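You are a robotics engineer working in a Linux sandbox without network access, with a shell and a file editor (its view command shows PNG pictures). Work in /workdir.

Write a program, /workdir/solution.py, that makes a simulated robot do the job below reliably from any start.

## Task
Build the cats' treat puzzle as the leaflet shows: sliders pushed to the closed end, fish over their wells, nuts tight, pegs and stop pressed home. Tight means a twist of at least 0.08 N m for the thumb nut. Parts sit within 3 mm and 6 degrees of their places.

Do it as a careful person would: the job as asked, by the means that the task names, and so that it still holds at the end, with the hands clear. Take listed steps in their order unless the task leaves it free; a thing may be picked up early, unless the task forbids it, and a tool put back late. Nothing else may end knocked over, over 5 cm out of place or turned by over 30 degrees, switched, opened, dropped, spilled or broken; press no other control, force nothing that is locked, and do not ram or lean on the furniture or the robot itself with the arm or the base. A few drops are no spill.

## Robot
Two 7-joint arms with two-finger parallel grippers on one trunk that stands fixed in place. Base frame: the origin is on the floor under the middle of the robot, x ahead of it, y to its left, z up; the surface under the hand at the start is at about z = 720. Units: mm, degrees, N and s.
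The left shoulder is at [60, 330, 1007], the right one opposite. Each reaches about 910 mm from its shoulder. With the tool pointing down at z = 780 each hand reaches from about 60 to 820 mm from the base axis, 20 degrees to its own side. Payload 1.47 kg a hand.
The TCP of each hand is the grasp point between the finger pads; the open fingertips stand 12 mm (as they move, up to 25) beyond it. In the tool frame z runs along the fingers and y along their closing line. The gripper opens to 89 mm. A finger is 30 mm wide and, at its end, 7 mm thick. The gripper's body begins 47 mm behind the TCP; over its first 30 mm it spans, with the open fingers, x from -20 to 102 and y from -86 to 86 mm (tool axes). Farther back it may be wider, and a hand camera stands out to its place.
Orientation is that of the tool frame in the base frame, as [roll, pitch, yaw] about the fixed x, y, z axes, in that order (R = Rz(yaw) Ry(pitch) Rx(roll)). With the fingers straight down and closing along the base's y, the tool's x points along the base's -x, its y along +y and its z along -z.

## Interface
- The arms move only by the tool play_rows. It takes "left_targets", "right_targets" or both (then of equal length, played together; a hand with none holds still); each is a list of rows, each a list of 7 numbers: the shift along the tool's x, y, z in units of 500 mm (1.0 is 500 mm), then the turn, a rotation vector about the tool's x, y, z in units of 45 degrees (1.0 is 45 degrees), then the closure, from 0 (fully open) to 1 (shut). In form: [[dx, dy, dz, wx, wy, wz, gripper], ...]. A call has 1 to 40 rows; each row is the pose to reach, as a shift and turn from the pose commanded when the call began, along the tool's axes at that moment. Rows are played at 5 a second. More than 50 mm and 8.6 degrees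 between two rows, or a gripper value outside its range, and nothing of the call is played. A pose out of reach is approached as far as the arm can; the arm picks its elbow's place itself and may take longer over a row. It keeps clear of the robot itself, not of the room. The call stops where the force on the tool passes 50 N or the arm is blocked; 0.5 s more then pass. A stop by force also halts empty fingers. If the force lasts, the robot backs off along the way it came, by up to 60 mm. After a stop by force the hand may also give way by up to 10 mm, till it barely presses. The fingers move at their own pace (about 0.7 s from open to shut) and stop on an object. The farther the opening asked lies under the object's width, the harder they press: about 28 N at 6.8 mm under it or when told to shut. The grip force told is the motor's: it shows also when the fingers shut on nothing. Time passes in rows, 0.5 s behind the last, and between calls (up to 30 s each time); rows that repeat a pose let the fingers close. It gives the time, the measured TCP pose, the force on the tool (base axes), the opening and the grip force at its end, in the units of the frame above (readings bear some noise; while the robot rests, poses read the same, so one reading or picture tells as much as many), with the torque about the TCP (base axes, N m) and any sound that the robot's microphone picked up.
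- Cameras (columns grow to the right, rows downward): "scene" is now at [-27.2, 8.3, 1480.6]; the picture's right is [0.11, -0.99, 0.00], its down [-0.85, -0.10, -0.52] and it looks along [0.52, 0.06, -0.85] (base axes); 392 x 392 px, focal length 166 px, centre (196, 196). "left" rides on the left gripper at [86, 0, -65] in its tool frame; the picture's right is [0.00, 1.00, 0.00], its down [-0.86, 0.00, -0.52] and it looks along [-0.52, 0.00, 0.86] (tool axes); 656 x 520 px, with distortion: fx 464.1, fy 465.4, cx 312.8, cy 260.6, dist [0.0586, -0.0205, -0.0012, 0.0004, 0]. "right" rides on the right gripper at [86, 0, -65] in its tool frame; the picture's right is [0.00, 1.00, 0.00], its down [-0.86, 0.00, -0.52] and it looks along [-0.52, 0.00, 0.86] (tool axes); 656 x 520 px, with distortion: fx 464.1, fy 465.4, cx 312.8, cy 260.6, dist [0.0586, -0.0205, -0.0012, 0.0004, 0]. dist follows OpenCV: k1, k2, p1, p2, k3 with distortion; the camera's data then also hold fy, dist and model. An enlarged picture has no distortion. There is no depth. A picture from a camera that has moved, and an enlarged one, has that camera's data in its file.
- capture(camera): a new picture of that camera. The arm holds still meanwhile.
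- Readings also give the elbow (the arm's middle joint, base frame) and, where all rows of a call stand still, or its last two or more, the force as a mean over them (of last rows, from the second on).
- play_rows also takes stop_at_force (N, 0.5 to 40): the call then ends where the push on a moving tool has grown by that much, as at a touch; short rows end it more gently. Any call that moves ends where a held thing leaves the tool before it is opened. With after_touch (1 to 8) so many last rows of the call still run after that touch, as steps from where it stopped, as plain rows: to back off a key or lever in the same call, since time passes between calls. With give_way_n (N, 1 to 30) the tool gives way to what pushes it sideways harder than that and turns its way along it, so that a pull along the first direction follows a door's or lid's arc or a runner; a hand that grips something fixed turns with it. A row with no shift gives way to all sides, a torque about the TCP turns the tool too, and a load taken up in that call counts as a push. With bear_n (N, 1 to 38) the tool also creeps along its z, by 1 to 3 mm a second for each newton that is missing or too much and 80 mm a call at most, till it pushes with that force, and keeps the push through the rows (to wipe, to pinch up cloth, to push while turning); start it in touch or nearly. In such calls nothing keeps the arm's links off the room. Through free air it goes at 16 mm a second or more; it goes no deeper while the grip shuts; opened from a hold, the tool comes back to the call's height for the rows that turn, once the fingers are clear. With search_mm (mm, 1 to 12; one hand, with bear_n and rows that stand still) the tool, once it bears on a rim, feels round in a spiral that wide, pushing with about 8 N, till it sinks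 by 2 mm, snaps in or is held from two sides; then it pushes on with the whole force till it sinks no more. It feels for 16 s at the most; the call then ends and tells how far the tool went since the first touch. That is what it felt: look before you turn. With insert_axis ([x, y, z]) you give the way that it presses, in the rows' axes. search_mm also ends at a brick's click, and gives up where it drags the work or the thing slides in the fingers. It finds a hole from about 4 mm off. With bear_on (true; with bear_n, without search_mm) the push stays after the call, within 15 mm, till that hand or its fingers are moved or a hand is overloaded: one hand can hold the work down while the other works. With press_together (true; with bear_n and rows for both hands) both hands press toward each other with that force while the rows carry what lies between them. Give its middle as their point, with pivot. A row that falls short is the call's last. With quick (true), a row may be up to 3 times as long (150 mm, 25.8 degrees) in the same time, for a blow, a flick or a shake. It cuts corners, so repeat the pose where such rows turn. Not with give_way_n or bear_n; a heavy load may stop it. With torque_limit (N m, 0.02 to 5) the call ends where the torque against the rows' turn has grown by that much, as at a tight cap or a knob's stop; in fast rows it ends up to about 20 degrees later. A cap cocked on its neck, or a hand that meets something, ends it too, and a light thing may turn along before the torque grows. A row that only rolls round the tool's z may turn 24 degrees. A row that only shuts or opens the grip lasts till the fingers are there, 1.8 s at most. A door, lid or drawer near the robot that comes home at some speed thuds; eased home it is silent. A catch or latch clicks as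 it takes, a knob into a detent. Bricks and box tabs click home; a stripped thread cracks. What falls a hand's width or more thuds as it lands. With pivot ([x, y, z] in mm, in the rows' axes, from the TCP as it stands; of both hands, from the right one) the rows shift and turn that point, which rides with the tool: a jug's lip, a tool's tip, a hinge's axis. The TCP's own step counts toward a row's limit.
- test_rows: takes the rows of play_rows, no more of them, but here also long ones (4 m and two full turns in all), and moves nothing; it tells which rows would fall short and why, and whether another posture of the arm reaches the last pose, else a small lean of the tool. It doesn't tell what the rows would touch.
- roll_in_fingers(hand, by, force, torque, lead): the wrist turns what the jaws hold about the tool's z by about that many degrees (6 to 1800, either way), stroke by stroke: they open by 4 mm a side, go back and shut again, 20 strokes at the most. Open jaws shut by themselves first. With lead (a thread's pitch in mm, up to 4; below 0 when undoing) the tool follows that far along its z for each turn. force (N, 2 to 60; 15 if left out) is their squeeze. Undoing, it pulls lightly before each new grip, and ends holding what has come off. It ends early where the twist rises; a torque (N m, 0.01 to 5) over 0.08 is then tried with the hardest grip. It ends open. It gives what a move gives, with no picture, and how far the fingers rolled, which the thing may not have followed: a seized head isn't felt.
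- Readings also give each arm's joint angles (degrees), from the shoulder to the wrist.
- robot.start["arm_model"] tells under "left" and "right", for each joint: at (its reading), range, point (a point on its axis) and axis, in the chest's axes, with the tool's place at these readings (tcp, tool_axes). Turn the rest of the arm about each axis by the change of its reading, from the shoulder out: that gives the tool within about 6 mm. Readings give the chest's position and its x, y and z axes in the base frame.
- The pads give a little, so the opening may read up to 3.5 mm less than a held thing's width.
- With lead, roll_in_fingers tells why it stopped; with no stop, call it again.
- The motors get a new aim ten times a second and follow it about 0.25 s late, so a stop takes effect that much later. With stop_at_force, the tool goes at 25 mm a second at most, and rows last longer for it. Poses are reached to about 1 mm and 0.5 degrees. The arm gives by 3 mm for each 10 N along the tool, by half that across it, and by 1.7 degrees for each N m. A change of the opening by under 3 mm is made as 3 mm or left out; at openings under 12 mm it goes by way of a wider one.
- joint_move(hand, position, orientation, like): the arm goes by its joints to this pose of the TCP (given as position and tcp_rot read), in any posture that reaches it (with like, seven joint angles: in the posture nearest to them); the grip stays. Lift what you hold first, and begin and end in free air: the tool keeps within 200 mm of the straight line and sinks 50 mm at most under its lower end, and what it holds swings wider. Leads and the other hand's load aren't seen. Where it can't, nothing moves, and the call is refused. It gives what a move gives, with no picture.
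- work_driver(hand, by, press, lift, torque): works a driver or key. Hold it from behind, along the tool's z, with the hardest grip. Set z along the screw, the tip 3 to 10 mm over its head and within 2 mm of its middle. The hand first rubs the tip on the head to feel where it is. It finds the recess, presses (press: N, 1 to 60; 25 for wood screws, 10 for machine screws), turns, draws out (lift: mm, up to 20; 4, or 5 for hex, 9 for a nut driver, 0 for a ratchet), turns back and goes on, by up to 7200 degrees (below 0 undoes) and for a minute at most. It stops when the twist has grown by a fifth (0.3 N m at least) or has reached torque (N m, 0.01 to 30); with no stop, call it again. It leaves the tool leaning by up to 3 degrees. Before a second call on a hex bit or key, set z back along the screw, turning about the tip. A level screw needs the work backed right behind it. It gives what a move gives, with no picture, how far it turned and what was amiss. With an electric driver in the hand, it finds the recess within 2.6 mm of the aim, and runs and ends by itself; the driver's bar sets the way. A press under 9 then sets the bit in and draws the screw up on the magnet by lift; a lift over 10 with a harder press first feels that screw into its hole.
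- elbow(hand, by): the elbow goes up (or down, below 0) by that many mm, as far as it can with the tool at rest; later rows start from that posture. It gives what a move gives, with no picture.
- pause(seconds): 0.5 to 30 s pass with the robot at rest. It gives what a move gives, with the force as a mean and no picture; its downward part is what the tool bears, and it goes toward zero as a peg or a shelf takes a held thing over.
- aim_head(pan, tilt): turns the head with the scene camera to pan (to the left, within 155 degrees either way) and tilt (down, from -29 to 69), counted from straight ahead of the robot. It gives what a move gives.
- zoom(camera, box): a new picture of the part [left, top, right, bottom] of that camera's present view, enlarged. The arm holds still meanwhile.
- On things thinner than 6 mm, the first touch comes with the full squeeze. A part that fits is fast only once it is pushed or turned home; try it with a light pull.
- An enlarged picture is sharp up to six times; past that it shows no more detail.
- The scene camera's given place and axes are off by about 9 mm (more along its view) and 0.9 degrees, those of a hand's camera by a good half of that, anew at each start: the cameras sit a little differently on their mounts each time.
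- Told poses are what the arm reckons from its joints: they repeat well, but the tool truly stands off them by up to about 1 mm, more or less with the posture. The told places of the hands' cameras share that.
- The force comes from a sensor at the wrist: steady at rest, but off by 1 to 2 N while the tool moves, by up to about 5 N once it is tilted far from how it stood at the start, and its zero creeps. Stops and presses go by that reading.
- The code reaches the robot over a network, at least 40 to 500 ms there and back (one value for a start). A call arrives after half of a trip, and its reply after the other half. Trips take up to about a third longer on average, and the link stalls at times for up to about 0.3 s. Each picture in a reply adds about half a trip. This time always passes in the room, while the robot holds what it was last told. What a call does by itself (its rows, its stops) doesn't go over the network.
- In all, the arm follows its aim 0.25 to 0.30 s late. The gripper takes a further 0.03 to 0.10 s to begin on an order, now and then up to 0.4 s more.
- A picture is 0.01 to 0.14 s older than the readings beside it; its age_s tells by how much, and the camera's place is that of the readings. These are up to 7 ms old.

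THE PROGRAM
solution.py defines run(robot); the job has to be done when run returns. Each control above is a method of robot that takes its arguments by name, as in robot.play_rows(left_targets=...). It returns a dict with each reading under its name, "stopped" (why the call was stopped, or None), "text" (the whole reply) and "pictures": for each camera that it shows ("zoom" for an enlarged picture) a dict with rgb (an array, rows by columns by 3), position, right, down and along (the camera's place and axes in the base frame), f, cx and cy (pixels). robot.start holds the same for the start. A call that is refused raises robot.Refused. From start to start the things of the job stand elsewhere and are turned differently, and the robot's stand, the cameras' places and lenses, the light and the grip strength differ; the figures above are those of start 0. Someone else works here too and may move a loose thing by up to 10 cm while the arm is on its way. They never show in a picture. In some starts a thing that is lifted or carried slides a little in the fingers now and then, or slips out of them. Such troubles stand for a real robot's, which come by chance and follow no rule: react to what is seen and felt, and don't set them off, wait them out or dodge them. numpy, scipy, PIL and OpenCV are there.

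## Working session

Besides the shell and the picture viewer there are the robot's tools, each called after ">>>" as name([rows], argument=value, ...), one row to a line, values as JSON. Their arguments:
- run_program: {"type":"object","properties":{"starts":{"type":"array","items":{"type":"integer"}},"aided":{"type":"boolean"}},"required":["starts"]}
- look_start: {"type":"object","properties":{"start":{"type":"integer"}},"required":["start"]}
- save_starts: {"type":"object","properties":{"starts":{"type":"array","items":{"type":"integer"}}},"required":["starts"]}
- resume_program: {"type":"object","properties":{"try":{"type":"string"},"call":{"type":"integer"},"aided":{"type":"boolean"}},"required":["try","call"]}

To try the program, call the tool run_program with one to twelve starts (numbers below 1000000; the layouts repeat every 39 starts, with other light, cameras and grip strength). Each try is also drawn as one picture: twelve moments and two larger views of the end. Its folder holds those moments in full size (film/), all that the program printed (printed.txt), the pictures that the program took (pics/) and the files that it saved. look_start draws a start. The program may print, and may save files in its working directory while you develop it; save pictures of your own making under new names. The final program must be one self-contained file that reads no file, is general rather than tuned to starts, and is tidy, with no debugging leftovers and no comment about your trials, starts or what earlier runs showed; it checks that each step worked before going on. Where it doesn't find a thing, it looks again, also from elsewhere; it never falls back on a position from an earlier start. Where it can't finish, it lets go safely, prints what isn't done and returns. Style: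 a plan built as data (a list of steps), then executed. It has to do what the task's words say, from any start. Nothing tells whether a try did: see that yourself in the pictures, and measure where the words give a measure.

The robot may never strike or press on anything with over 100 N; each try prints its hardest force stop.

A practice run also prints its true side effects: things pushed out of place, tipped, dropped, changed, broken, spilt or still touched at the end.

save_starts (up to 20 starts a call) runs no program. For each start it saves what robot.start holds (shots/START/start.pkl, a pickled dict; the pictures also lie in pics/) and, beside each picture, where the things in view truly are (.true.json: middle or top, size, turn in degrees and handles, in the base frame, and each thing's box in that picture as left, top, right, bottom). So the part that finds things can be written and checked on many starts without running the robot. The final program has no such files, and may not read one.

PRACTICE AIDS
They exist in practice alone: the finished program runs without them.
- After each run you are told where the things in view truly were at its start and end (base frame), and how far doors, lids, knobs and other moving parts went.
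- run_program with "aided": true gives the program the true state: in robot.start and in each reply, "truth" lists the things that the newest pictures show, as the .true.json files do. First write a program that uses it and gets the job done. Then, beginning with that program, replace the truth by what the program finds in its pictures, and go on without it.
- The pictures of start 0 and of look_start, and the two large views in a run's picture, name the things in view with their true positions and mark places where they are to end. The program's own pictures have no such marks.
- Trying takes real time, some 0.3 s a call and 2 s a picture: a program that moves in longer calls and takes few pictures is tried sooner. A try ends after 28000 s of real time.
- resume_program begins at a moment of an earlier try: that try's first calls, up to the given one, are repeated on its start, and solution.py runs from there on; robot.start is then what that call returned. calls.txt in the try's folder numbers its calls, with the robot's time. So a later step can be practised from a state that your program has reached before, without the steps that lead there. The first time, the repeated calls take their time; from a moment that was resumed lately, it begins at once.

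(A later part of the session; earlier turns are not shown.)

```bash
cd /workdir && sed -n 335,660p src/i_job.py
```

```text
        if sink(self.approach(goal), fit.force):
            return True
        for probe in probes:
            tool = goal @ shift(*probe) @ self.hold
            hand.move(raised(hand.aim, 7), raised(tool, heights[-1] + 7))
            if sink(tool, fit.force):
                return True
        if len(probes):
            return False
        if push_on():
            return True
        hand.search_hole(4)
        return push_on()

    def let_go(self, height=OVER_THE_PART):
        self.hand.grip(self.width + ROOM_TO_LEAVE)
        self.held = None
        self.hand.settle()
        self.hand.rise(height)

    def set_aside(self, goal):
        """Put the part on the table or into the rack, to take it anew."""
        kind, rack = self.held.kind, self.scene.rack()
        view = self.hover(goal)
        if is_upright(goal) and not is_upright(kind.rest):
            hidden = widened(view.fingers | view.silhouette(kind.pieces, self.held_pose()), 6)
            found = fit_edges(view, RACK_EDGES, rack.pose, hidden, goal[:3, 3], (4, 4, 1.5), (20, 10, 5, 3, 2))
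            if found.quality < 0.35:
                self.doubtful.append(rack)
                raise Trouble("the rack is not where it was")
            goal, rack.pose = found.pose @ inverse(rack.pose) @ goal, found.pose
            if not self.insert(goal, RACK_FIT, RACK_FIT.rounds[0]):
                raise Trouble(f"the {kind.name} does not go into the rack")
        else:
            self.hand.feel(raised(self.approach(goal), -10), force=3)
        self.scene.loose.append(Part(kind, goal))
        self.let_go()

    def fetch(self, step):
        """Take a part with a grasp that suits its place; gives its turn about the place's axis."""
        for _ in range(MOVES_PER_PART):
            part, move = self.choose(step.kind, step.places)
            self.trying = [part.pose @ move.hold]
            if part.quality < WELL_SEEN and not part.studied:
                self.find_anew(part)
            elif move.target == "anyhow":
                self.tidy(part, move)
            elif self.take(part, move):
                if move.target == "board":
                    return inverse(self.scene.board @ step.places[0]) @ move.goal
                self.set_aside(move.goal)
        raise Trouble(f"no grasp of the {step.kind.name} suits its place")

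    # ------------------------------------------------------------ working in the board

    def bring(self, step):
        """Fetch a part and set it into the board; the fingers stay on it."""
        scene, place = self.scene, step.places[0] @ self.fetch(step)
        fit = FITS.get(step.kind.name, ROUND_FIT)
        for probes in fit.rounds:
            if not self.follow_board(self.hover(scene.board @ place), placed(scene.board, place[:3, 3])):
                self.find_board_again()
                self.follow_board(self.hover(scene.board @ place), placed(scene.board, place[:3, 3]))
            fingers = gripper_points(self.width, self.width + ROOM_TO_LEAVE)
            if scene.relief().clearances(placed(scene.board @ place @ self.hold, fingers))[0] < -2.5:
                raise Trouble(f"the {step.kind.name} has shifted in the fingers")
            self.hand.heard = ""
            if self.insert(scene.board @ place, fit, probes):
                self.held, scene.built[step.words] = None, Part(step.kind, place)
                return
        raise Trouble(f"the {step.kind.name} does not go in")

    def reach_over(self, step, grasps=None, room=ROOM_TO_TAKE + 4):
        """Bring open fingers straight over the step's part; gives their pose on it."""
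        scene, part = self.scene, self.scene.built[step.words]
        pose = scene.board @ part.pose
        kind = part.kind._replace(grasps=grasps or part.kind.grasps[:1], symmetry=ONE_WAY)
        move = Planner(kind, scene.relief(part), self.hand.side).move(pose, [pose], "board")
        if not move.side:
            raise OutOfReach(f"the {kind.name} cannot be reached from above")
        hand, self.hold, self.width = self.use(move.side), move.hold, move.grasp.width
        hand.asked = move.grasp.width + room
        hand.travel(raised(pose @ move.hold, 45), scene.relief())
        self.inspect(step)
        return scene.board @ part.pose @ move.hold

    def seat(self, step):
        """Have the step's part in the board and the fingers on it, be it for the first time or again."""
        if step.words in self.scene.built:
            self.close_on(step.kind, self.reach_over(step), self.width)
        else:
            self.bring(step)

    def sighting(self, part, view):
        """Where a picture shows a part of the board, from where it should be; None if it is not there."""
        scene, hidden = self.scene, widened(view.fingers, 2)
        self.follow_board(view, placed(scene.board, part.pose[:3, 3]))
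        goal, sunk = scene.board @ part.pose, BOARD_TOP - part.pose[2, 3]
        pieces = [np.maximum(piece, (-np.inf, -np.inf, sunk)) for piece in part.kind.pieces
                  if piece[:, 2].max() > sunk + 1]
        tips, turns = 0.01 if is_upright(part.kind.rest) else 8, 8 if part.kind.symmetry is ONE_WAY else 0.01
        seen = fit_any_edges(view, pieces, lambda x: goal @ from_vector(x), (0.7, 0.7, 2, tips, tips, turns), hidden)
        shown, coloured = overlap(view, pieces, seen.pose, view.mask(part.kind.colour), hidden)
        return inverse(goal) @ seen.pose if shown > 0.2 and seen.quality + coloured > 1.1 else None

    def inspect(self, step):
        """How far the step's part shows to be off its place; if it is gone, it is looked for."""
        scene, part = self.scene, self.scene.built[step.words]
        offset = self.sighting(part, self.hand.look())
        if offset is None:
            back = self.hand.aim, self.hand.asked
            self.find_board_again()
            offset = self.sighting(part, self.look_at(placed(scene.board, part.pose[:3, 3]), *CLOSER_LOOKS[0]))
            if offset is None:
                del scene.built[step.words]
                self.find_anew(Part(part.kind, scene.board @ part.pose))
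                raise Trouble(f"the {part.kind.name} is not in its place")
            self.hand.asked = back[1]
            self.hand.travel(back[0], scene.relief())
        return offset

    def locate(self, step, pieces, changes):
        """Look at some pieces of the step's part, which is free to move in one way; gives the change that shows."""
        scene, part, place = self.scene, self.scene.built[step.words], step.places[-1]
        view = self.look_at(centre_of(part.kind, scene.board @ place), *CLOSER_LOOKS[0])
        if not self.follow_board(view, placed(scene.board, place[:3, 3])):
            self.find_board_again()
        alike = [piece for other in scene.built.values() if other is not part and other.kind is part.kind
                 for piece in other.pieces()]
        votes = (view.mask(part.kind.colour) - 0.5) * ~(view.fingers | view.silhouette(alike, scene.board))
        change = max(changes, key=lambda change: votes[view.silhouette(pieces, scene.board @ place @ change)].sum())
        part.pose = place @ change
        return change

    def swing_of(self, step):
        """How far a fish is turned off its well."""
        return heading(self.locate(step, step.kind.pieces, FISH_PLAY)[:, 0])

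    # ------------------------------------------------------------ the skills

    def set_in(self, step):
        """A fish on its stud, a cup in its recess or a lid on its cup."""
        if step.words not in self.scene.built:
            self.bring(step)
            self.let_go()
        self.inspect(step)

    def keep_on(self, step):
        """A lid still on its cup at the end, or else put on again."""
        self.look_at(placed(self.scene.board, BOARD_TOP * UP), *OVERVIEW)
        self.set_in(step.other)

    def slide_in(self, step):
        """A slider into the bay, and along the channel till it meets the end or the slider before it."""
        self.seat(step)
        hand, scene, part = self.hand, self.scene, self.scene.built[step.words]
        end = scene.board @ shift(*step.places[-1][:3, 3] - part.pose[:3, 3]) @ part.pose
        tool, along = raised(end @ self.hold, self.above(end) + 0.5), -scene.board[:3, 0]
        hand.feel(shift(*-8 * along) @ tool, force=8, step=5)
        hand.feel(shift(*5 * along) @ tool, force=4, step=1.5)
        short = (end[:3, 3] - self.held_pose()[:3, 3]) @ along
        part.pose = shift(short) @ inverse(scene.board) @ end
        self.let_go()
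        self.inspect(step)
        if abs(short) > 2.5:
            raise Trouble(f"the slider stopped {short:.0f} mm short of its place")

    def keep_closed(self, step):
        """The sliders pushed to the closed end again, if the last one has been moved."""
        if self.locate(step.other, SLIDER_IN_SIGHT, SLIDER_PLAY)[0, 3] > SLIDER_SLACK:
            self.slide_in(step.other)

    def screw_on(self, step):
        """A nut tight on its stud; if the fish under it has turned, that is put right and the nut tightened anew."""
        for slack in FISH_SLACKS:
            self.tighten(step)
            if abs(self.swing_of(step.other)) < slack:
                return
            self.seat(step)
            self.hand.roll(-120, 3 * NUT_TORQUE)
            self.let_go()
            self.line_up(step.other)
        raise Trouble("the fish does not stay over its well")

    def tighten(self, step):
        """Roll a nut on till the twist rises."""
        self.seat(step)
        for _ in range(3):
            tight = self.hand.roll(1800, NUT_TORQUE)
            if tight or self.sighting(self.scene.built[step.words], self.hand.look()) is None:
                break
        self.let_go()
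        height = self.inspect(step)[2, 3]
        if not tight or height > 2.5:
            raise Trouble("the nut is not tight")

    def line_up(self, step):
        """Swing a fish about its stud, by the tail, till it lies over its well."""
        scene, part, swing = self.scene, self.scene.built[step.words], self.swing_of(step)
        self.close_on(part.kind, self.reach_over(step, TAIL_GRASPS), self.width)
        swings = np.linspace(swing, 0, 8)[1:]
        self.hand.move(*scene.board @ step.places[0] @ turn("z", swings) @ self.hold)
        part.pose = step.places[0]
        self.let_go()

    def plug_in(self, step):
        """A pin into its hole, set upright if it leans, and pressed till it snaps."""
        if step.words not in self.scene.built:
            self.bring(step)
            self.scene.built[step.words].snapped = self.hand.press(GRIPPED_PRESS, depth=5)
            self.let_go()
        part, offset = self.scene.built[step.words], self.inspect(step)
        if tilt(offset) > PIN_TILT:
            with contextlib.suppress(OutOfReach):
                self.straighten(step, heading(offset[:3, 2]))
        if not part.snapped:
            self.press_on_top(step)
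        part.pose = raised(step.places[0], -PIN_PROUD)
        self.inspect(step)

    def straighten(self, step, towards):
        """Fingers that close along the way in which a pin leans set it upright; it is pressed in their grip."""
        part = self.scene.built[step.words]
        grasp = part.kind.grasps[0]._replace(spins=(towards - 90, towards + 90))
        self.close_on(part.kind, self.reach_over(step, [grasp], room=26), self.width)
        self.hand.heard = ""
        part.snapped |= self.hand.press(GRIPPED_PRESS, depth=7)
        self.let_go()

    def press_on_top(self, step):
        """Press a pin home with the tips of the shut fingers."""
        part, tool = self.scene.built[step.words], self.reach_over(step)
        hand = self.hand
        top = TABLE + step.places[0][2, 3] - PIN_PROUD + corners_of(part.kind)[:, 2].max() + fingertip(0)
        hand.heard = ""
        hand.grip(0.0)
        hand.move(raised(tool, top + PIN_PROUD + 8 - tool[2, 3]))
        hand.feel(raised(tool, top - 6 - tool[2, 3]), force=3)
        snapped = hand.press(TOP_PRESS, depth=hand.pose[2, 3] - top + 4)
        proud = hand.pose[2, 3] - top
        hand.rise(12)
        self.let_go(30)
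        if not snapped and abs(proud) > 1.5:
            raise Trouble(f"the {part.kind.name} does not go home")

    def recover(self):
        """Free the hand after trouble, with its part put back, and look anew at what is in doubt."""
        hand = self.hand
        if not self.held or self.still_holds():
            self.failed += self.trying
        self.trying = []
        if self.held and self.still_holds():
            with contextlib.suppress(Trouble):
                hand.rise(15)
                self.set_aside(self.held.pose)
        if self.held:
            self.doubtful.append(Part(self.held.kind, self.held_pose()))
            if self.still_holds():
                hand.feel(raised(hand.aim, -150), force=3, step=5)
        self.held = None
        hand.grip(min(FULL_OPENING, hand.opening + ROOM_TO_LEAVE))
        hand.settle()
        hand.rise(40)
        if not self.doubtful:
            self.park(hand)
        while self.doubtful:
            self.find_anew(self.doubtful.pop())


# ---------------------------------------------------------------- the plan

# places: the poses that the part takes in turn, in the board's frame; other: a step whose part must stay put.
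Step = namedtuple("Step", "words skill kind places other", defaults=[None, None, None])
ATTEMPTS = 8


def make_plan(board):
    """The leaflet's steps; the pegs go in from the far side, so that none stands in the way."""
    holes = sorted(PEG_HOLES, key=lambda hole: -np.linalg.norm(placed(board, (*hole, 0)) - shoulder("right")))
    sliders = [Step(f"slider {i + 1} at the closed end", Job.slide_in, KINDS["slider"],
                    [shift(x, CHANNEL_Y, FLOOR) for x in (BAY_X, CHANNEL_END + 25 + 50 * i)]) for i in range(3)]
    stop = Step("stop pressed home", Job.plug_in, KINDS["stop"], [shift(*STOP_HOLE, FLOOR - STEM + PIN_PROUD)])
    fish = [Step(f"fish {i + 1} over its well", Job.set_in, KINDS["fish"], [shift(*stud, BOARD_TOP)])
            for i, stud in enumerate(STUDS)]
    nuts = [Step(f"nut {i + 1} tight", Job.screw_on, KINDS["nut"], [shift(*stud, BOARD_TOP + FISH_THICK + 1)], fish[i])
            for i, stud in enumerate(STUDS)]
    pegs = [Step(f"peg {i + 1} pressed home", Job.plug_in, KINDS["peg"], [shift(*hole, BOARD_TOP - STEM + PIN_PROUD)])
            for i, hole in enumerate(holes)]
    cups = [Step(f"{name} in its recess", Job.set_in, KINDS[name], [shift(*centre, FLOOR)])
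            for name, centre in RECESSES.items()]
    lids = [Step(f"lid on the {name}", Job.set_in, KINDS["lid"], [shift(*centre, FLOOR + CUP_HEIGHTS[name] - LID_PLUG)])
            for name, centre in RECESSES.items()]
    checks = [Step("sliders still at the closed end", Job.keep_closed, other=sliders[-1]),
              *[Step(f"{lid.words} still", Job.keep_on, other=lid) for lid in lids]]
    return [*sliders, stop, *fish, *nuts, *pegs, *cups, *lids, *checks]


def attempt(job, words, action):
    """Do something, trying again after trouble; tells whether it worked."""
    job.trying, job.failed = [], []
    for _ in range(ATTEMPTS):
        try:
            action()
            return True
        except Trouble as trouble:
            print(f"{words}: {trouble}")
            with contextlib.suppress(Trouble):
                job.recover()
    return False


def run(robot):
    job = Job(robot)
    surveyed = attempt(job, "survey", job.survey)
    plan = make_plan(job.scene.board if surveyed else np.eye(4))
    while surveyed and plan and attempt(job, plan[0].words, functools.partial(plan[0].skill, job, plan[0])):
        plan.pop(0)
    attempt(job, "hands clear", functools.partial(job.park, job.hand))
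    print("Not done: " + "; ".join(step.words for step in plan) if plan else "The puzzle is built.")
```

```bash
cd /workdir && cat src/b_shapes.py; cat tmp/e20.py; cat dev/build.py
```

```text
# ---------------------------------------------------------------- the kit

def ring(radius, z, x=0.0, y=0.0, count=32):
    angles = np.linspace(0, 2 * np.pi, count, endpoint=False)
    return np.c_[x + radius * np.cos(angles), y + radius * np.sin(angles), np.full(count, z)]


def turned(*profile):
    """The corners of a convex body of revolution, from (radius, z) pairs."""
    return np.vstack([ring(radius, z) for radius, z in profile])


def prism(half_outline, low, high):
    """The corners of a convex plate that is symmetric about its x axis."""
    return np.array([(x, side * y, z) for x, y in half_outline for side in (1, -1)
                     for z in (low, high)], float)


def block(xs, ys, zs):
    return np.array(list(itertools.product(xs, ys, zs)), float)


# The board's frame: origin on the table under its middle, x toward the channel's open end.
BOARD_HALF = (160.0, 110.0)
BOARD_TOP = 29.0
FLOOR = 15.0
CHANNEL_Y, CHANNEL_HALF, CHANNEL_END = -75.0, 20.75, -145.0
LIPS_END, LIPS_HALF_GAP = 88.0, 11.7
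BAY_X = 124.0
STOP_HOLE = (107.0, CHANNEL_Y)
PEG_HOLES = [(x, y) for x in (85.0, 132.0) for y in (75.0, 25.0, -25.0)]
STUDS = [(-135.0, -5.0), (-40.0, -5.0)]
STUD_TOP = 49.0
WELLS = [(-95.0, -5.0), (0.0, -5.0)]
RECESSES = {"teal cup": (-120.0, 70.0), "yellow cup": (-50.0, 70.0), "pink cup": (20.0, 70.0)}
HOLE_RADIUS, WELL_RADIUS, RECESS_RADIUS = 5.25, 11.0, 23.6
CUP_HEIGHTS = {"teal cup": 54.0, "yellow cup": 42.0, "pink cup": 32.0}
RACK_TOP = 14.0
RACK_HOLES = [(x, y) for x in (-45.0, 0.0, 45.0) for y in (-22.5, 22.5)]
STEM, FISH_THICK, LID_PLUG = 9.0, 10.0, 6.0
# How far a pin stands out of its hole in the board before it is pressed home.
PIN_PROUD = 4.0
# The leaflet's frame: origin under the middle of its lower edge, x toward its back.
LEAFLET_HALF, LEAFLET_DEPTH, LEAFLET_HEIGHT = 210.0, 193.0, 265.0
LEAFLET_RIDGE = 135.0
LEAFLET_STEPS = [block((x, LEAFLET_DEPTH), (-LEAFLET_HALF, LEAFLET_HALF),
                       (min(1, (x + 9) / LEAFLET_RIDGE) * LEAFLET_HEIGHT,)) for x in range(0, 135, 9)]
LEAFLET = np.vstack([block((-6, LEAFLET_DEPTH), (-LEAFLET_HALF - 8, LEAFLET_HALF + 8), (0,)), LEAFLET_STEPS[-1]])
BOARD = block((-BOARD_HALF[0], BOARD_HALF[0]), (-BOARD_HALF[1], BOARD_HALF[1]), (0, BOARD_TOP))
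HOLLOWS = [block((CHANNEL_END, LIPS_END), CHANNEL_Y + np.array([-1, 1]) * LIPS_HALF_GAP, (FLOOR,)),
           block((LIPS_END, BOARD_HALF[0]), CHANNEL_Y + np.array([-1, 1]) * CHANNEL_HALF, (FLOOR,)),
           *[ring(RECESS_RADIUS, FLOOR, *centre) for centre in RECESSES.values()]]

PAD_HALF = 15.5
ROUND, HALF_TURN, ONE_WAY = range(0, 360, 15), (0, 180), (0,)

# pose: the tool in the part's frame; spins: turns about the part's z that give a like grasp;
# final: whether the part can be set in with it, or only be moved on the table;
# askew: how far the closing fingers turn a lying pin into line.
Grasp = namedtuple("Grasp", "pose width spins cost final askew", defaults=[0])
# pieces: convex bodies; rest: how it lies on the table; symmetry: turns about its z that
# leave it the same; yaws: the turns on the table that look different; mark: a round edge on
# one end face, which tells that end from the other.
Kind = namedtuple("Kind", "name colour count pieces rest symmetry yaws grasps mark", defaults=[None])


def corners_of(kind, pose=np.eye(4)):
    return placed(pose, np.vstack(kind.pieces))


def fingertip(opening):
    """How far the fingertips stand beyond the TCP."""
    return np.interp(opening, (0, 16, 24, 36, 60, 75, 89), (24.6, 25.3, 25.1, 24.1, 20.8, 17.2, 12.1))


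def pinch(width, lowest, lean=0.0, past=None):
    """The tool gripping across the z axis, its pads down to lowest and that far past the axis."""
    past = PAD_HALF + abs(lean) / 4 if past is None else past
    sine, cosine = np.sin(np.radians(abs(lean))), np.cos(np.radians(lean))
    tip = shift(np.sign(lean) * (past - PAD_HALF * cosine), 0, lowest + PAD_HALF * sine)
    return tip @ pointing(0, lean) @ shift(z=-fingertip(width))


def upright_grasps(width, lowest, spins=ROUND, steepest=35):
    return [Grasp(pinch(width, lowest, lean), width, spins, abs(lean) / 10, abs(lean) <= steepest)
            for lean in (0, 20, -20, 35)]


def fish_grasps():
    return [grasp._replace(pose=shift(20) @ turn("z", side) @ grasp.pose)
            for grasp in upright_grasps(36, 2, ONE_WAY) for side in HALF_TURN]


TAIL_GRASPS = [Grasp(shift(54) @ turn("z", side) @ pinch(30, 2), 30, ONE_WAY, 0, True) for side in HALF_TURN]
# The lean and askew with which a lying pin is moved on the table.
LYING_GRASPS = [(0, 0), (25, 0), (45, 0), (60, 0), (55, 20), (55, -20)]


def pin(name, colour, count, radius, crown, leans):
    """A peg or the stop: a body on a stem, which lies on the table."""
    pieces = [turned((radius, STEM), *crown), turned((3.8, 0), (4.9, 1.1), (4.9, STEM))]
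    width, length = 2 * radius, crown[-1][1]
    taper = heading((crown[0][1] - STEM, radius - crown[0][0]))
    rest = shift(STEM - length / 2, 0, radius) @ turn("y", 90 + taper) @ shift(z=-STEM)
    grasps = [Grasp(pinch(width, 25), width, ROUND, 0, True)]
    grasps += [Grasp(pinch(width, 21.5, lean, past), width, ROUND, lean / 10, True) for lean, past in ((20, 24), (35, 21))]
    grasps += [Grasp(pinch(width, STEM + 2, lean, radius - 1.5), width, HALF_TURN, cost, True)
               for lean, cost in leans]
    for side, (lean, askew) in itertools.product(range(0, 360, 90), LYING_GRASPS):
        across = side % 180 == 0
        span, middle = (width, STEM / 3) if across else (length, 0)
        pose = inverse(rest) @ shift(middle) @ turn("z", side) @ pinch(span, 1.5, lean)
        if across or not askew:
            grasps.append(Grasp(pose, span, ONE_WAY, lean / 25 + abs(askew) / 4 + (0 if across else 3), False, askew))
    return Kind(name, colour, count, pieces, rest, ROUND, ROUND, grasps)


def standing(name, colour, count, pieces, grasps, symmetry=ROUND, mark=None):
    yaws = {ROUND: ONE_WAY, HALF_TURN: range(0, 180, 15), ONE_WAY: ROUND}[symmetry]
    return Kind(name, colour, count, pieces, np.eye(4), symmetry, yaws, grasps, mark)


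def knob(radius, low, high):
    return turned((radius, low), (radius, high - 2.8), (radius - 0.8, high - 0.8), (radius - 2.8, high))


# What shows of a slider between the channel's lips.
SLIDER_IN_SIGHT = [block((-25, 25), (-6, 6), (5.8,)), knob(8, 5.8, 32)]
FIN = np.array([(x, y, z) for x, y in [(56, 0), (56, 6), (69.6, 14.6), (66, 0)] for z in (0, FISH_THICK)])

KINDS = {kind.name: kind for kind in [
    standing("slider", "blue", 3, [prism([(25, 16), (21, 20), (-21, 20), (-25, 16)], 0, 5.8), knob(8, 5.8, 32)],
             upright_grasps(16, 17), HALF_TURN),
    pin("stop", "red", 1, 11, [(11, 33.2), (10.2, 35.2), (8.3, 36)], [(60, 0), (55, 1), (-30, 2), (-35, 2)]),
    standing("fish", "orange", 2,
             [prism([(-14, 0), (-9, 9), (2, 15), (20, 18), (40, 15), (56, 6)], 0, FISH_THICK), FIN, FIN * [1, -1, 1]],
             fish_grasps(), ONE_WAY),
    standing("nut", "white", 2, [turned((12.5, 0), (12.5, 12), (10.8, 16))], upright_grasps(24, 4, steepest=0),
             mark=ring(3.3, 0)),
    pin("peg", "green", 6, 8, [(7.4, 38.1), (6.4, 43.4), (5.1, 45.4), (2.8, 46.6), (0, 47)],
        [(60, 0), (55, 1), (65, 1), (-30, 2), (-35, 2)]),
    *[standing(name, name.split()[0], 1, [turned((23, 0), (23, height))],
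               upright_grasps(46, max(17, height - 22)), mark=ring(20, height))
      for name, height in CUP_HEIGHTS.items()],
    standing("lid", "brown", 3,
             [turned((19, 0), (19, LID_PLUG)), turned((24, LID_PLUG), (24, 9.2), (23.3, 10)), knob(7.3, 10, 27)],
             upright_grasps(14, 12.5), mark=ring(19, 0)),
    standing("rack", "brown", 1, [block((-65, 65), (-40, 40), (0, RACK_TOP))], [], HALF_TURN),
]}

import sys; sys.path.insert(0,'/workdir/tmp')
def sub(path,old,new):
    p='/workdir/src/'+path; s=open(p).read(); assert s.count(old)==1,(path,s.count(old),old[:60]); open(p,'w').write(s.replace(old,new))
def between(path,a,b,new):
    p='/workdir/src/'+path; s=open(p).read(); assert s.count(a)==1,(path,s.count(a),a); i=s.index(a); j=s.index(b,i) if b else len(s); open(p,'w').write(s[:i]+new+s[j:])
import glob,sys
src=''.join(open(f).read() for f in sorted(glob.glob('/workdir/src/*.py')))
if len(sys.argv)>1:
    src+=open('/workdir/dev/hooks.py').read()+'ONLY = lambda w, b: '+sys.argv[1]+'\n'
    if len(sys.argv)>2: src+=open(sys.argv[2]).read()
open('/workdir/solution.py','w').write(src); compile(src,'s','exec'); print(len(src.splitlines()),'lines')
```

```bash
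cd /workdir && cat src/c_vision.py
```

```text
# ---------------------------------------------------------------- pictures

# Each colour is one or more ranges of hue (degrees), saturation and value (0 to 1).
COLOURS = {
    "grey": [((-61, 301), (-1, 0.08), (0.24, 2))],
    "wood": [((27, 46), (0.3, 0.7), (0.25, 2)), ((27, 60), (0.2, 0.7), (0.88, 2))],
    "brown": [((10, 28), (0.2, 0.72), (0.08, 0.7))],
    "orange": [((15, 36), (0.69, 2), (0.3, 2)), ((18, 31), (0.42, 2), (0.7, 2))],
    "yellow": [((36, 62), (0.62, 2), (0.1, 2)), ((39, 62), (0.35, 2), (0.1, 0.88))],
    "pale yellow": [((39, 66), (0.25, 2), (0.88, 2))],
    "green": [((85, 135), (0.2, 2), (0.08, 2))],
    "teal": [((138, 192), (0.2, 2), (0.05, 2))],
    "blue": [((205, 232), (0.22, 2), (0.08, 2))],
    "pink": [((-35, -6), (0.17, 0.75), (0.1, 2))],
    "red": [((-6, 12), (0.35, 2), (0.1, 2))],
}


def camera_pose(picture):
    pose = shift(*picture["position"])
    axes = np.c_[picture["right"], picture["down"], picture["along"]]
    pose[:3, :3] = Rotation.from_matrix(axes).as_matrix()
    return pose


class View:
    """A picture with its camera."""

    def __init__(self, picture, correction=np.eye(4), gains=None):
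        self.told = camera_pose(picture)
        self.pose = self.told @ correction
        self.focal = np.array([picture["f"], picture.get("fy", picture["f"])])
        self.centre = np.array([picture["cx"], picture["cy"]]) - 0.5
        self.dist = np.array(picture.get("dist", np.zeros(5)), float)
        rgb = cv2.GaussianBlur(picture["rgb"].astype(np.float32), (0, 0), 0.7)
        self.gains = self.white_balance(rgb) if gains is None else gains
        self.rgb = rgb * self.gains
        self.shape = rgb.shape[:2]
        hue, self.saturation, self.value = cv2.split(cv2.cvtColor(self.rgb / 255, cv2.COLOR_RGB2HSV))
        self.hue = np.where(hue > 300, hue - 360, hue)
        dark = (self.value < 0.24) & (self.saturation * self.value < 0.05)
        self.fingers = self.joined_to_the_foot(dark)
        self.masks = {}

    @staticmethod
    def white_balance(rgb):
        """The gains that make the table grey."""
        pixels = rgb[::4, ::4].reshape(-1, 3)
        top, bottom = pixels.max(axis=1), pixels.min(axis=1)
        greys = pixels[(top > 70) & (top < 215) & (bottom > 0.76 * top)]
        if len(greys) < 100:
            return np.ones(3, np.float32)
        return np.median(greys[:, 1:2] / greys, axis=0)

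    @staticmethod
    def joined_to_the_foot(mask):
        """The blobs that reach the picture's lower edge, as the fingers do."""
        _, labels = cv2.connectedComponents(cv2.morphologyEx(mask.view(np.uint8), cv2.MORPH_OPEN, np.ones((5, 5))))
        return np.isin(labels, labels[-1][labels[-1] > 0])

    def bright(self):
        """Pixels that are whiter than the table around them."""
        blue, pale = self.rgb[..., 2], (self.saturation < 0.15) & (self.value > 0.27)
        level = np.percentile(blue[pale], 40) if pale.mean() > 0.15 else 110
        around = np.clip(np.where(pale, blue, level)[::8, ::8], 0, 1.15 * level)
        around = cv2.medianBlur(np.minimum(around, 255).astype(np.uint8), 31)
        return (blue > 1.2 * cv2.resize(around, self.shape[::-1])) & (self.saturation < 0.25)

    def white(self):
        """White plastic is bright in the light and has a warm tint in the shade."""
        red, green, blue = cv2.split(cv2.GaussianBlur(self.rgb, (0, 0), 1.0))
        warm = ((red + green) / 2 > 1.045 * blue) & (self.saturation < 0.27) & (self.value > 0.27)
        return cv2.morphologyEx((warm | self.bright()).view(np.uint8), cv2.MORPH_OPEN,
                                np.ones((5, 5))).view(bool)

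    def mask(self, colour):
        if colour not in self.masks:
            channels = self.hue, self.saturation, self.value
            self.masks[colour] = self.white() if colour == "white" else np.any(
                [np.all([(low < channel) & (channel < high) for channel, (low, high) in zip(channels, box)],
                        axis=0) for box in COLOURS[colour]], axis=0) & ~self.fingers
        return self.masks[colour]

    def project(self, points, camera=None):
        """Pixels of points; those far outside the field of view land far outside the picture."""
        local = placed(inverse(self.pose if camera is None else camera), points)
        x, y = np.moveaxis(local[..., :2] / np.maximum(local[..., 2:], 5.0), -1, 0)
        k1, k2, p1, p2 = self.dist[:4]
        r2 = np.minimum(x * x + y * y, 1.2)
        radial = 1 + k1 * r2 + k2 * r2 * r2
        u = x * radial + 2 * p1 * x * y + p2 * (r2 + 2 * x * x)
        v = y * radial + 2 * p2 * x * y + p1 * (r2 + 2 * y * y)
        return np.stack([u, v], axis=-1) * self.focal + self.centre

    def rays(self, pixels):
        scaled = (np.reshape(pixels, (-1, 1, 2)) - self.centre) / self.focal
        ideal = cv2.undistortPoints(scaled, np.eye(3), self.dist)[:, 0]
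        return np.c_[ideal, np.ones(len(ideal))] @ self.pose[:3, :3].T

    def on_level(self, pixels, z):
        """Where the rays of pixels meet the level z."""
        rays, eye = self.rays(pixels), self.pose[:3, 3]
        return eye + rays * ((z - eye[2]) / np.minimum(rays[:, 2:], -1e-3))

    def inside(self, pixels, margin=3):
        return ((pixels > margin) & (pixels < np.array(self.shape[::-1]) - 1 - margin)).all(axis=-1)

    def sample(self, image, pixels):
        return map_coordinates(image, [pixels[..., 1], pixels[..., 0]], order=1, mode="nearest",
                               output=np.float32)

    def silhouette(self, pieces, pose, camera=None):
        """The pixels that a body of convex pieces covers."""
        image = np.zeros(self.shape, np.uint8)
        for piece in pieces:
            pixels = np.clip(self.project(placed(pose, piece), camera), -4000, 4000)
            hull = cv2.convexHull(np.round(pixels * 16).astype(np.int32))
            cv2.fillConvexPoly(image, hull, 1, shift=4)
        return image.astype(bool)


# ---------------------------------------------------------------- fitting models to edges

STEP = 0.5
EDGE_NOISE = 1.5
Matches = namedtuple("Matches", "points pixels normals tried")


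def strongest(response, steps, least):
    """Per row, where the response peaks (near the middle is preferred) and whether it counts."""
    rows = np.arange(len(response))
    weighted = response * (1 - 0.5 * (steps / steps[-1]) ** 2)
    k = weighted[:, 1:-1].argmax(axis=1) + 1
    before, peak, after = (response[rows, k + i] for i in (-1, 0, 1))
    bend = np.minimum(before - 2 * peak + after, -1e-6)
    offsets = steps[k] + STEP * np.clip((before - after) / (2 * bend), -1, 1)
    return offsets, peak > least


def match_falls(view, image, edges, pose, reach, ground, camera=None):
    """Match model edges to places where image falls on leaving the material marked in ground."""
    points, outward, ground = edges[:, :3], edges[:, 3:], ground.view(np.uint8)
    pixels = view.project(placed(pose, points), camera)
    along = view.project(placed(pose, points + 0.1 * np.cross(outward[:, 3:], outward[:, :3])),
                         camera) - pixels
    across = view.project(placed(pose, points + 0.1 * outward[:, :3]), camera) - pixels
    normals = along[:, ::-1] * [1, -1]
    normals *= np.sign((normals * across).sum(axis=1, keepdims=True))
    normals /= np.linalg.norm(normals, axis=1, keepdims=True) + 1e-9
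    steps = np.arange(-reach - 1, reach + 1.01, STEP)
    lines = pixels[:, None] + normals[:, None] * steps[:, None]
    fall = view.sample(image, lines - normals[:, None]) - view.sample(image, lines + normals[:, None])
    fall *= view.sample(ground, lines - 3 * normals[:, None]) > 0.5
    offsets, good = strongest(fall, steps, 10.0)
    tried = view.inside(pixels, reach + 4) & (view.sample(ground, lines).max(axis=1) > 0.5)
    good &= tried
    found = pixels + normals * offsets[:, None]
    return Matches(points[good], found[good], normals[good], int(tried.sum()))


def misfit(view, matches, pose, camera=None):
    """How many pixels each matched edge lies off its model."""
    pixels = view.project(placed(pose, matches.points), camera)
    return ((pixels - matches.pixels) * matches.normals).sum(axis=1)


def solve(residuals, start, sigmas, softness, rounds=3):
    """Robust Gauss-Newton; sigmas tell how far from zero each unknown is expected."""
    x, sigmas = np.array(start, float), np.asarray(sigmas, float)
    errors = residuals(x)
    slopes = np.array([residuals(x + step) - errors for step in 0.01 * np.eye(len(x))]).T / 0.01
    for _ in range(rounds):
        weighted = slopes.T / (1 + (errors / softness) ** 2) / EDGE_NOISE ** 2
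        x -= np.linalg.solve(weighted @ slopes + np.diag(sigmas ** -2), weighted @ errors + x / sigmas ** 2)
        errors = residuals(x)
    return x


def straight_edge(a, b, outward, spacing=6.0, face=UP):
    """Points along an edge of a face, each with the direction off the face and its normal."""
    count = max(3, int(np.linalg.norm(np.subtract(b, a)) / spacing))
    points = np.linspace(a, b, count + 2)[1:-1]
    return np.c_[points, np.tile(np.r_[outward, face], (count, 1))]


def hole_edge(centre, radius, z, count=16):
    return np.c_[ring(radius, z, *centre, count), -ring(1.0, 0.0, count=count), np.tile(UP, (count, 1))]


def widened(mask, pixels):
    return cv2.dilate(mask.view(np.uint8), np.ones((2 * pixels + 1,) * 2)).view(bool)


def board_edges():
    (x, y), z = BOARD_HALF, BOARD_TOP
    inner, outer = CHANNEL_Y + CHANNEL_HALF, CHANNEL_Y - CHANNEL_HALF
    lines = [((-x, -y), (x, -y), (0, -1)), ((-x, y), (x, y), (0, 1)), ((-x, -y), (-x, y), (-1, 0)),
             ((x, inner), (x, y), (1, 0)), ((CHANNEL_END, inner), (LIPS_END, inner), (0, -1)),
             ((CHANNEL_END, outer), (LIPS_END, outer), (0, 1)),
             ((CHANNEL_END, outer), (CHANNEL_END, inner), (1, 0))]
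    return np.vstack([straight_edge((*a, z), (*b, z), (*outward, 0)) for a, b, outward in lines]
                     + [hole_edge(centre, HOLE_RADIUS, z) for centre in PEG_HOLES]
                     + [hole_edge(centre, WELL_RADIUS, z) for centre in WELLS]
                     + [hole_edge(centre, RECESS_RADIUS, z, 48) for centre in RECESSES.values()]
                     + [hole_edge(STOP_HOLE, HOLE_RADIUS, FLOOR)])


EdgeModel = namedtuple("EdgeModel", "colour edges")
BOARD_EDGES = EdgeModel("wood", board_edges())
RACK_EDGES = EdgeModel("brown", np.vstack([hole_edge(centre, 5.8, RACK_TOP, 32) for centre in RACK_HOLES]))


def match_edges(view, model, pose, reach, hidden, camera=None):
    pixels = view.project(placed(pose, model.edges[:, :3]), camera)
    shown = view.sample(hidden.view(np.uint8), pixels) < 0.5
    return match_falls(view, view.rgb[..., 0], model.edges[shown], pose, reach, view.mask(model.colour), camera)


def finger_edges():
    """Edges of the fully open fingers in the tool's frame, as the hand camera sees them."""
    edges = []
    for side in (1, -1):
        y, inward = side * 45.3, (0, -side, 0)
        edges += [straight_edge((-12, y, 11.1), (12, y, 11.1), UP, 1.2, inward),
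                  straight_edge((-16, y, -10), (-16, y, 8), (-1, 0, 0), 1.2, inward),
                  straight_edge((15, side * 46, 9.9), (15, side * 51, 9.9), UP, 0.4, (1, 0, 0))]
    return np.vstack(edges)


FINGER_EDGES = finger_edges()


def match_outline(view, mask, pieces, pose, reach, hidden):
    """Match the outline of a body of convex pieces to the rim of mask, or to any edge if that is None."""
    hulls = []
    for piece in pieces:
        pixels = view.project(placed(pose, piece))
        order = cv2.convexHull(pixels.astype(np.float32), returnPoints=False)[:, 0]
        sides = np.roll(pixels[order], -1, axis=0) - pixels[order]
        lengths = np.linalg.norm(sides, axis=1) + 1e-9
        hulls.append((piece[order], pixels[order], sides[:, ::-1] * [1, -1] / lengths[:, None], lengths))
    spacing = max(2.0, sum(hull[3].sum() for hull in hulls) / 200)
    points, normals = [], []
    for corners, _, outward, lengths in hulls:
        ends = np.cumsum(lengths)
        marks = np.arange(0, ends[-1], spacing)
        side = np.searchsorted(ends, marks)
        share = (1 - (ends[side] - marks) / lengths[side])[:, None]
        along = corners[side] * (1 - share) + np.roll(corners, -1, axis=0)[side] * share
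        beside = view.project(placed(pose, along)) + 2.5 * outward[side]
        free = np.ones(len(along), bool)
        for _, other, directions, _ in hulls:
            free &= (beside @ directions.T - (other * directions).sum(axis=1)).max(axis=1) > 0
        points.append(along[free])
        normals.append(outward[side][free])
    points, normals = np.vstack(points), np.vstack(normals)
    pixels = view.project(placed(pose, points))
    steps = np.arange(-reach - 1, reach + 1.01, STEP)
    lines, unit = pixels[:, None] + normals[:, None] * steps[:, None], normals[:, None]
    change = np.array([view.sample(channel, lines - unit) - view.sample(channel, lines + unit)
                       for channel in np.moveaxis(view.rgb, 2, 0)])
    change = np.linalg.norm(change - 0.75 * change.mean(axis=0), axis=0)
    hidden = hidden.view(np.uint8)
    if mask is not None:
        inner, outer = (view.sample(mask.view(np.uint8), lines + away * unit) for away in (-2.5, 3))
        change *= (inner > 0.5) & (outer < 0.5)
    change *= view.sample(hidden, lines + 2 * unit) < 0.5
    offsets, good = strongest(change, steps, 2.5)
    tried = view.inside(pixels) & (view.sample(hidden, pixels + 2 * normals) < 0.5)
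    good &= tried
    found = pixels + normals * offsets[:, None]
    return Matches(points[good], found[good], normals[good], int(tried.sum()))
```

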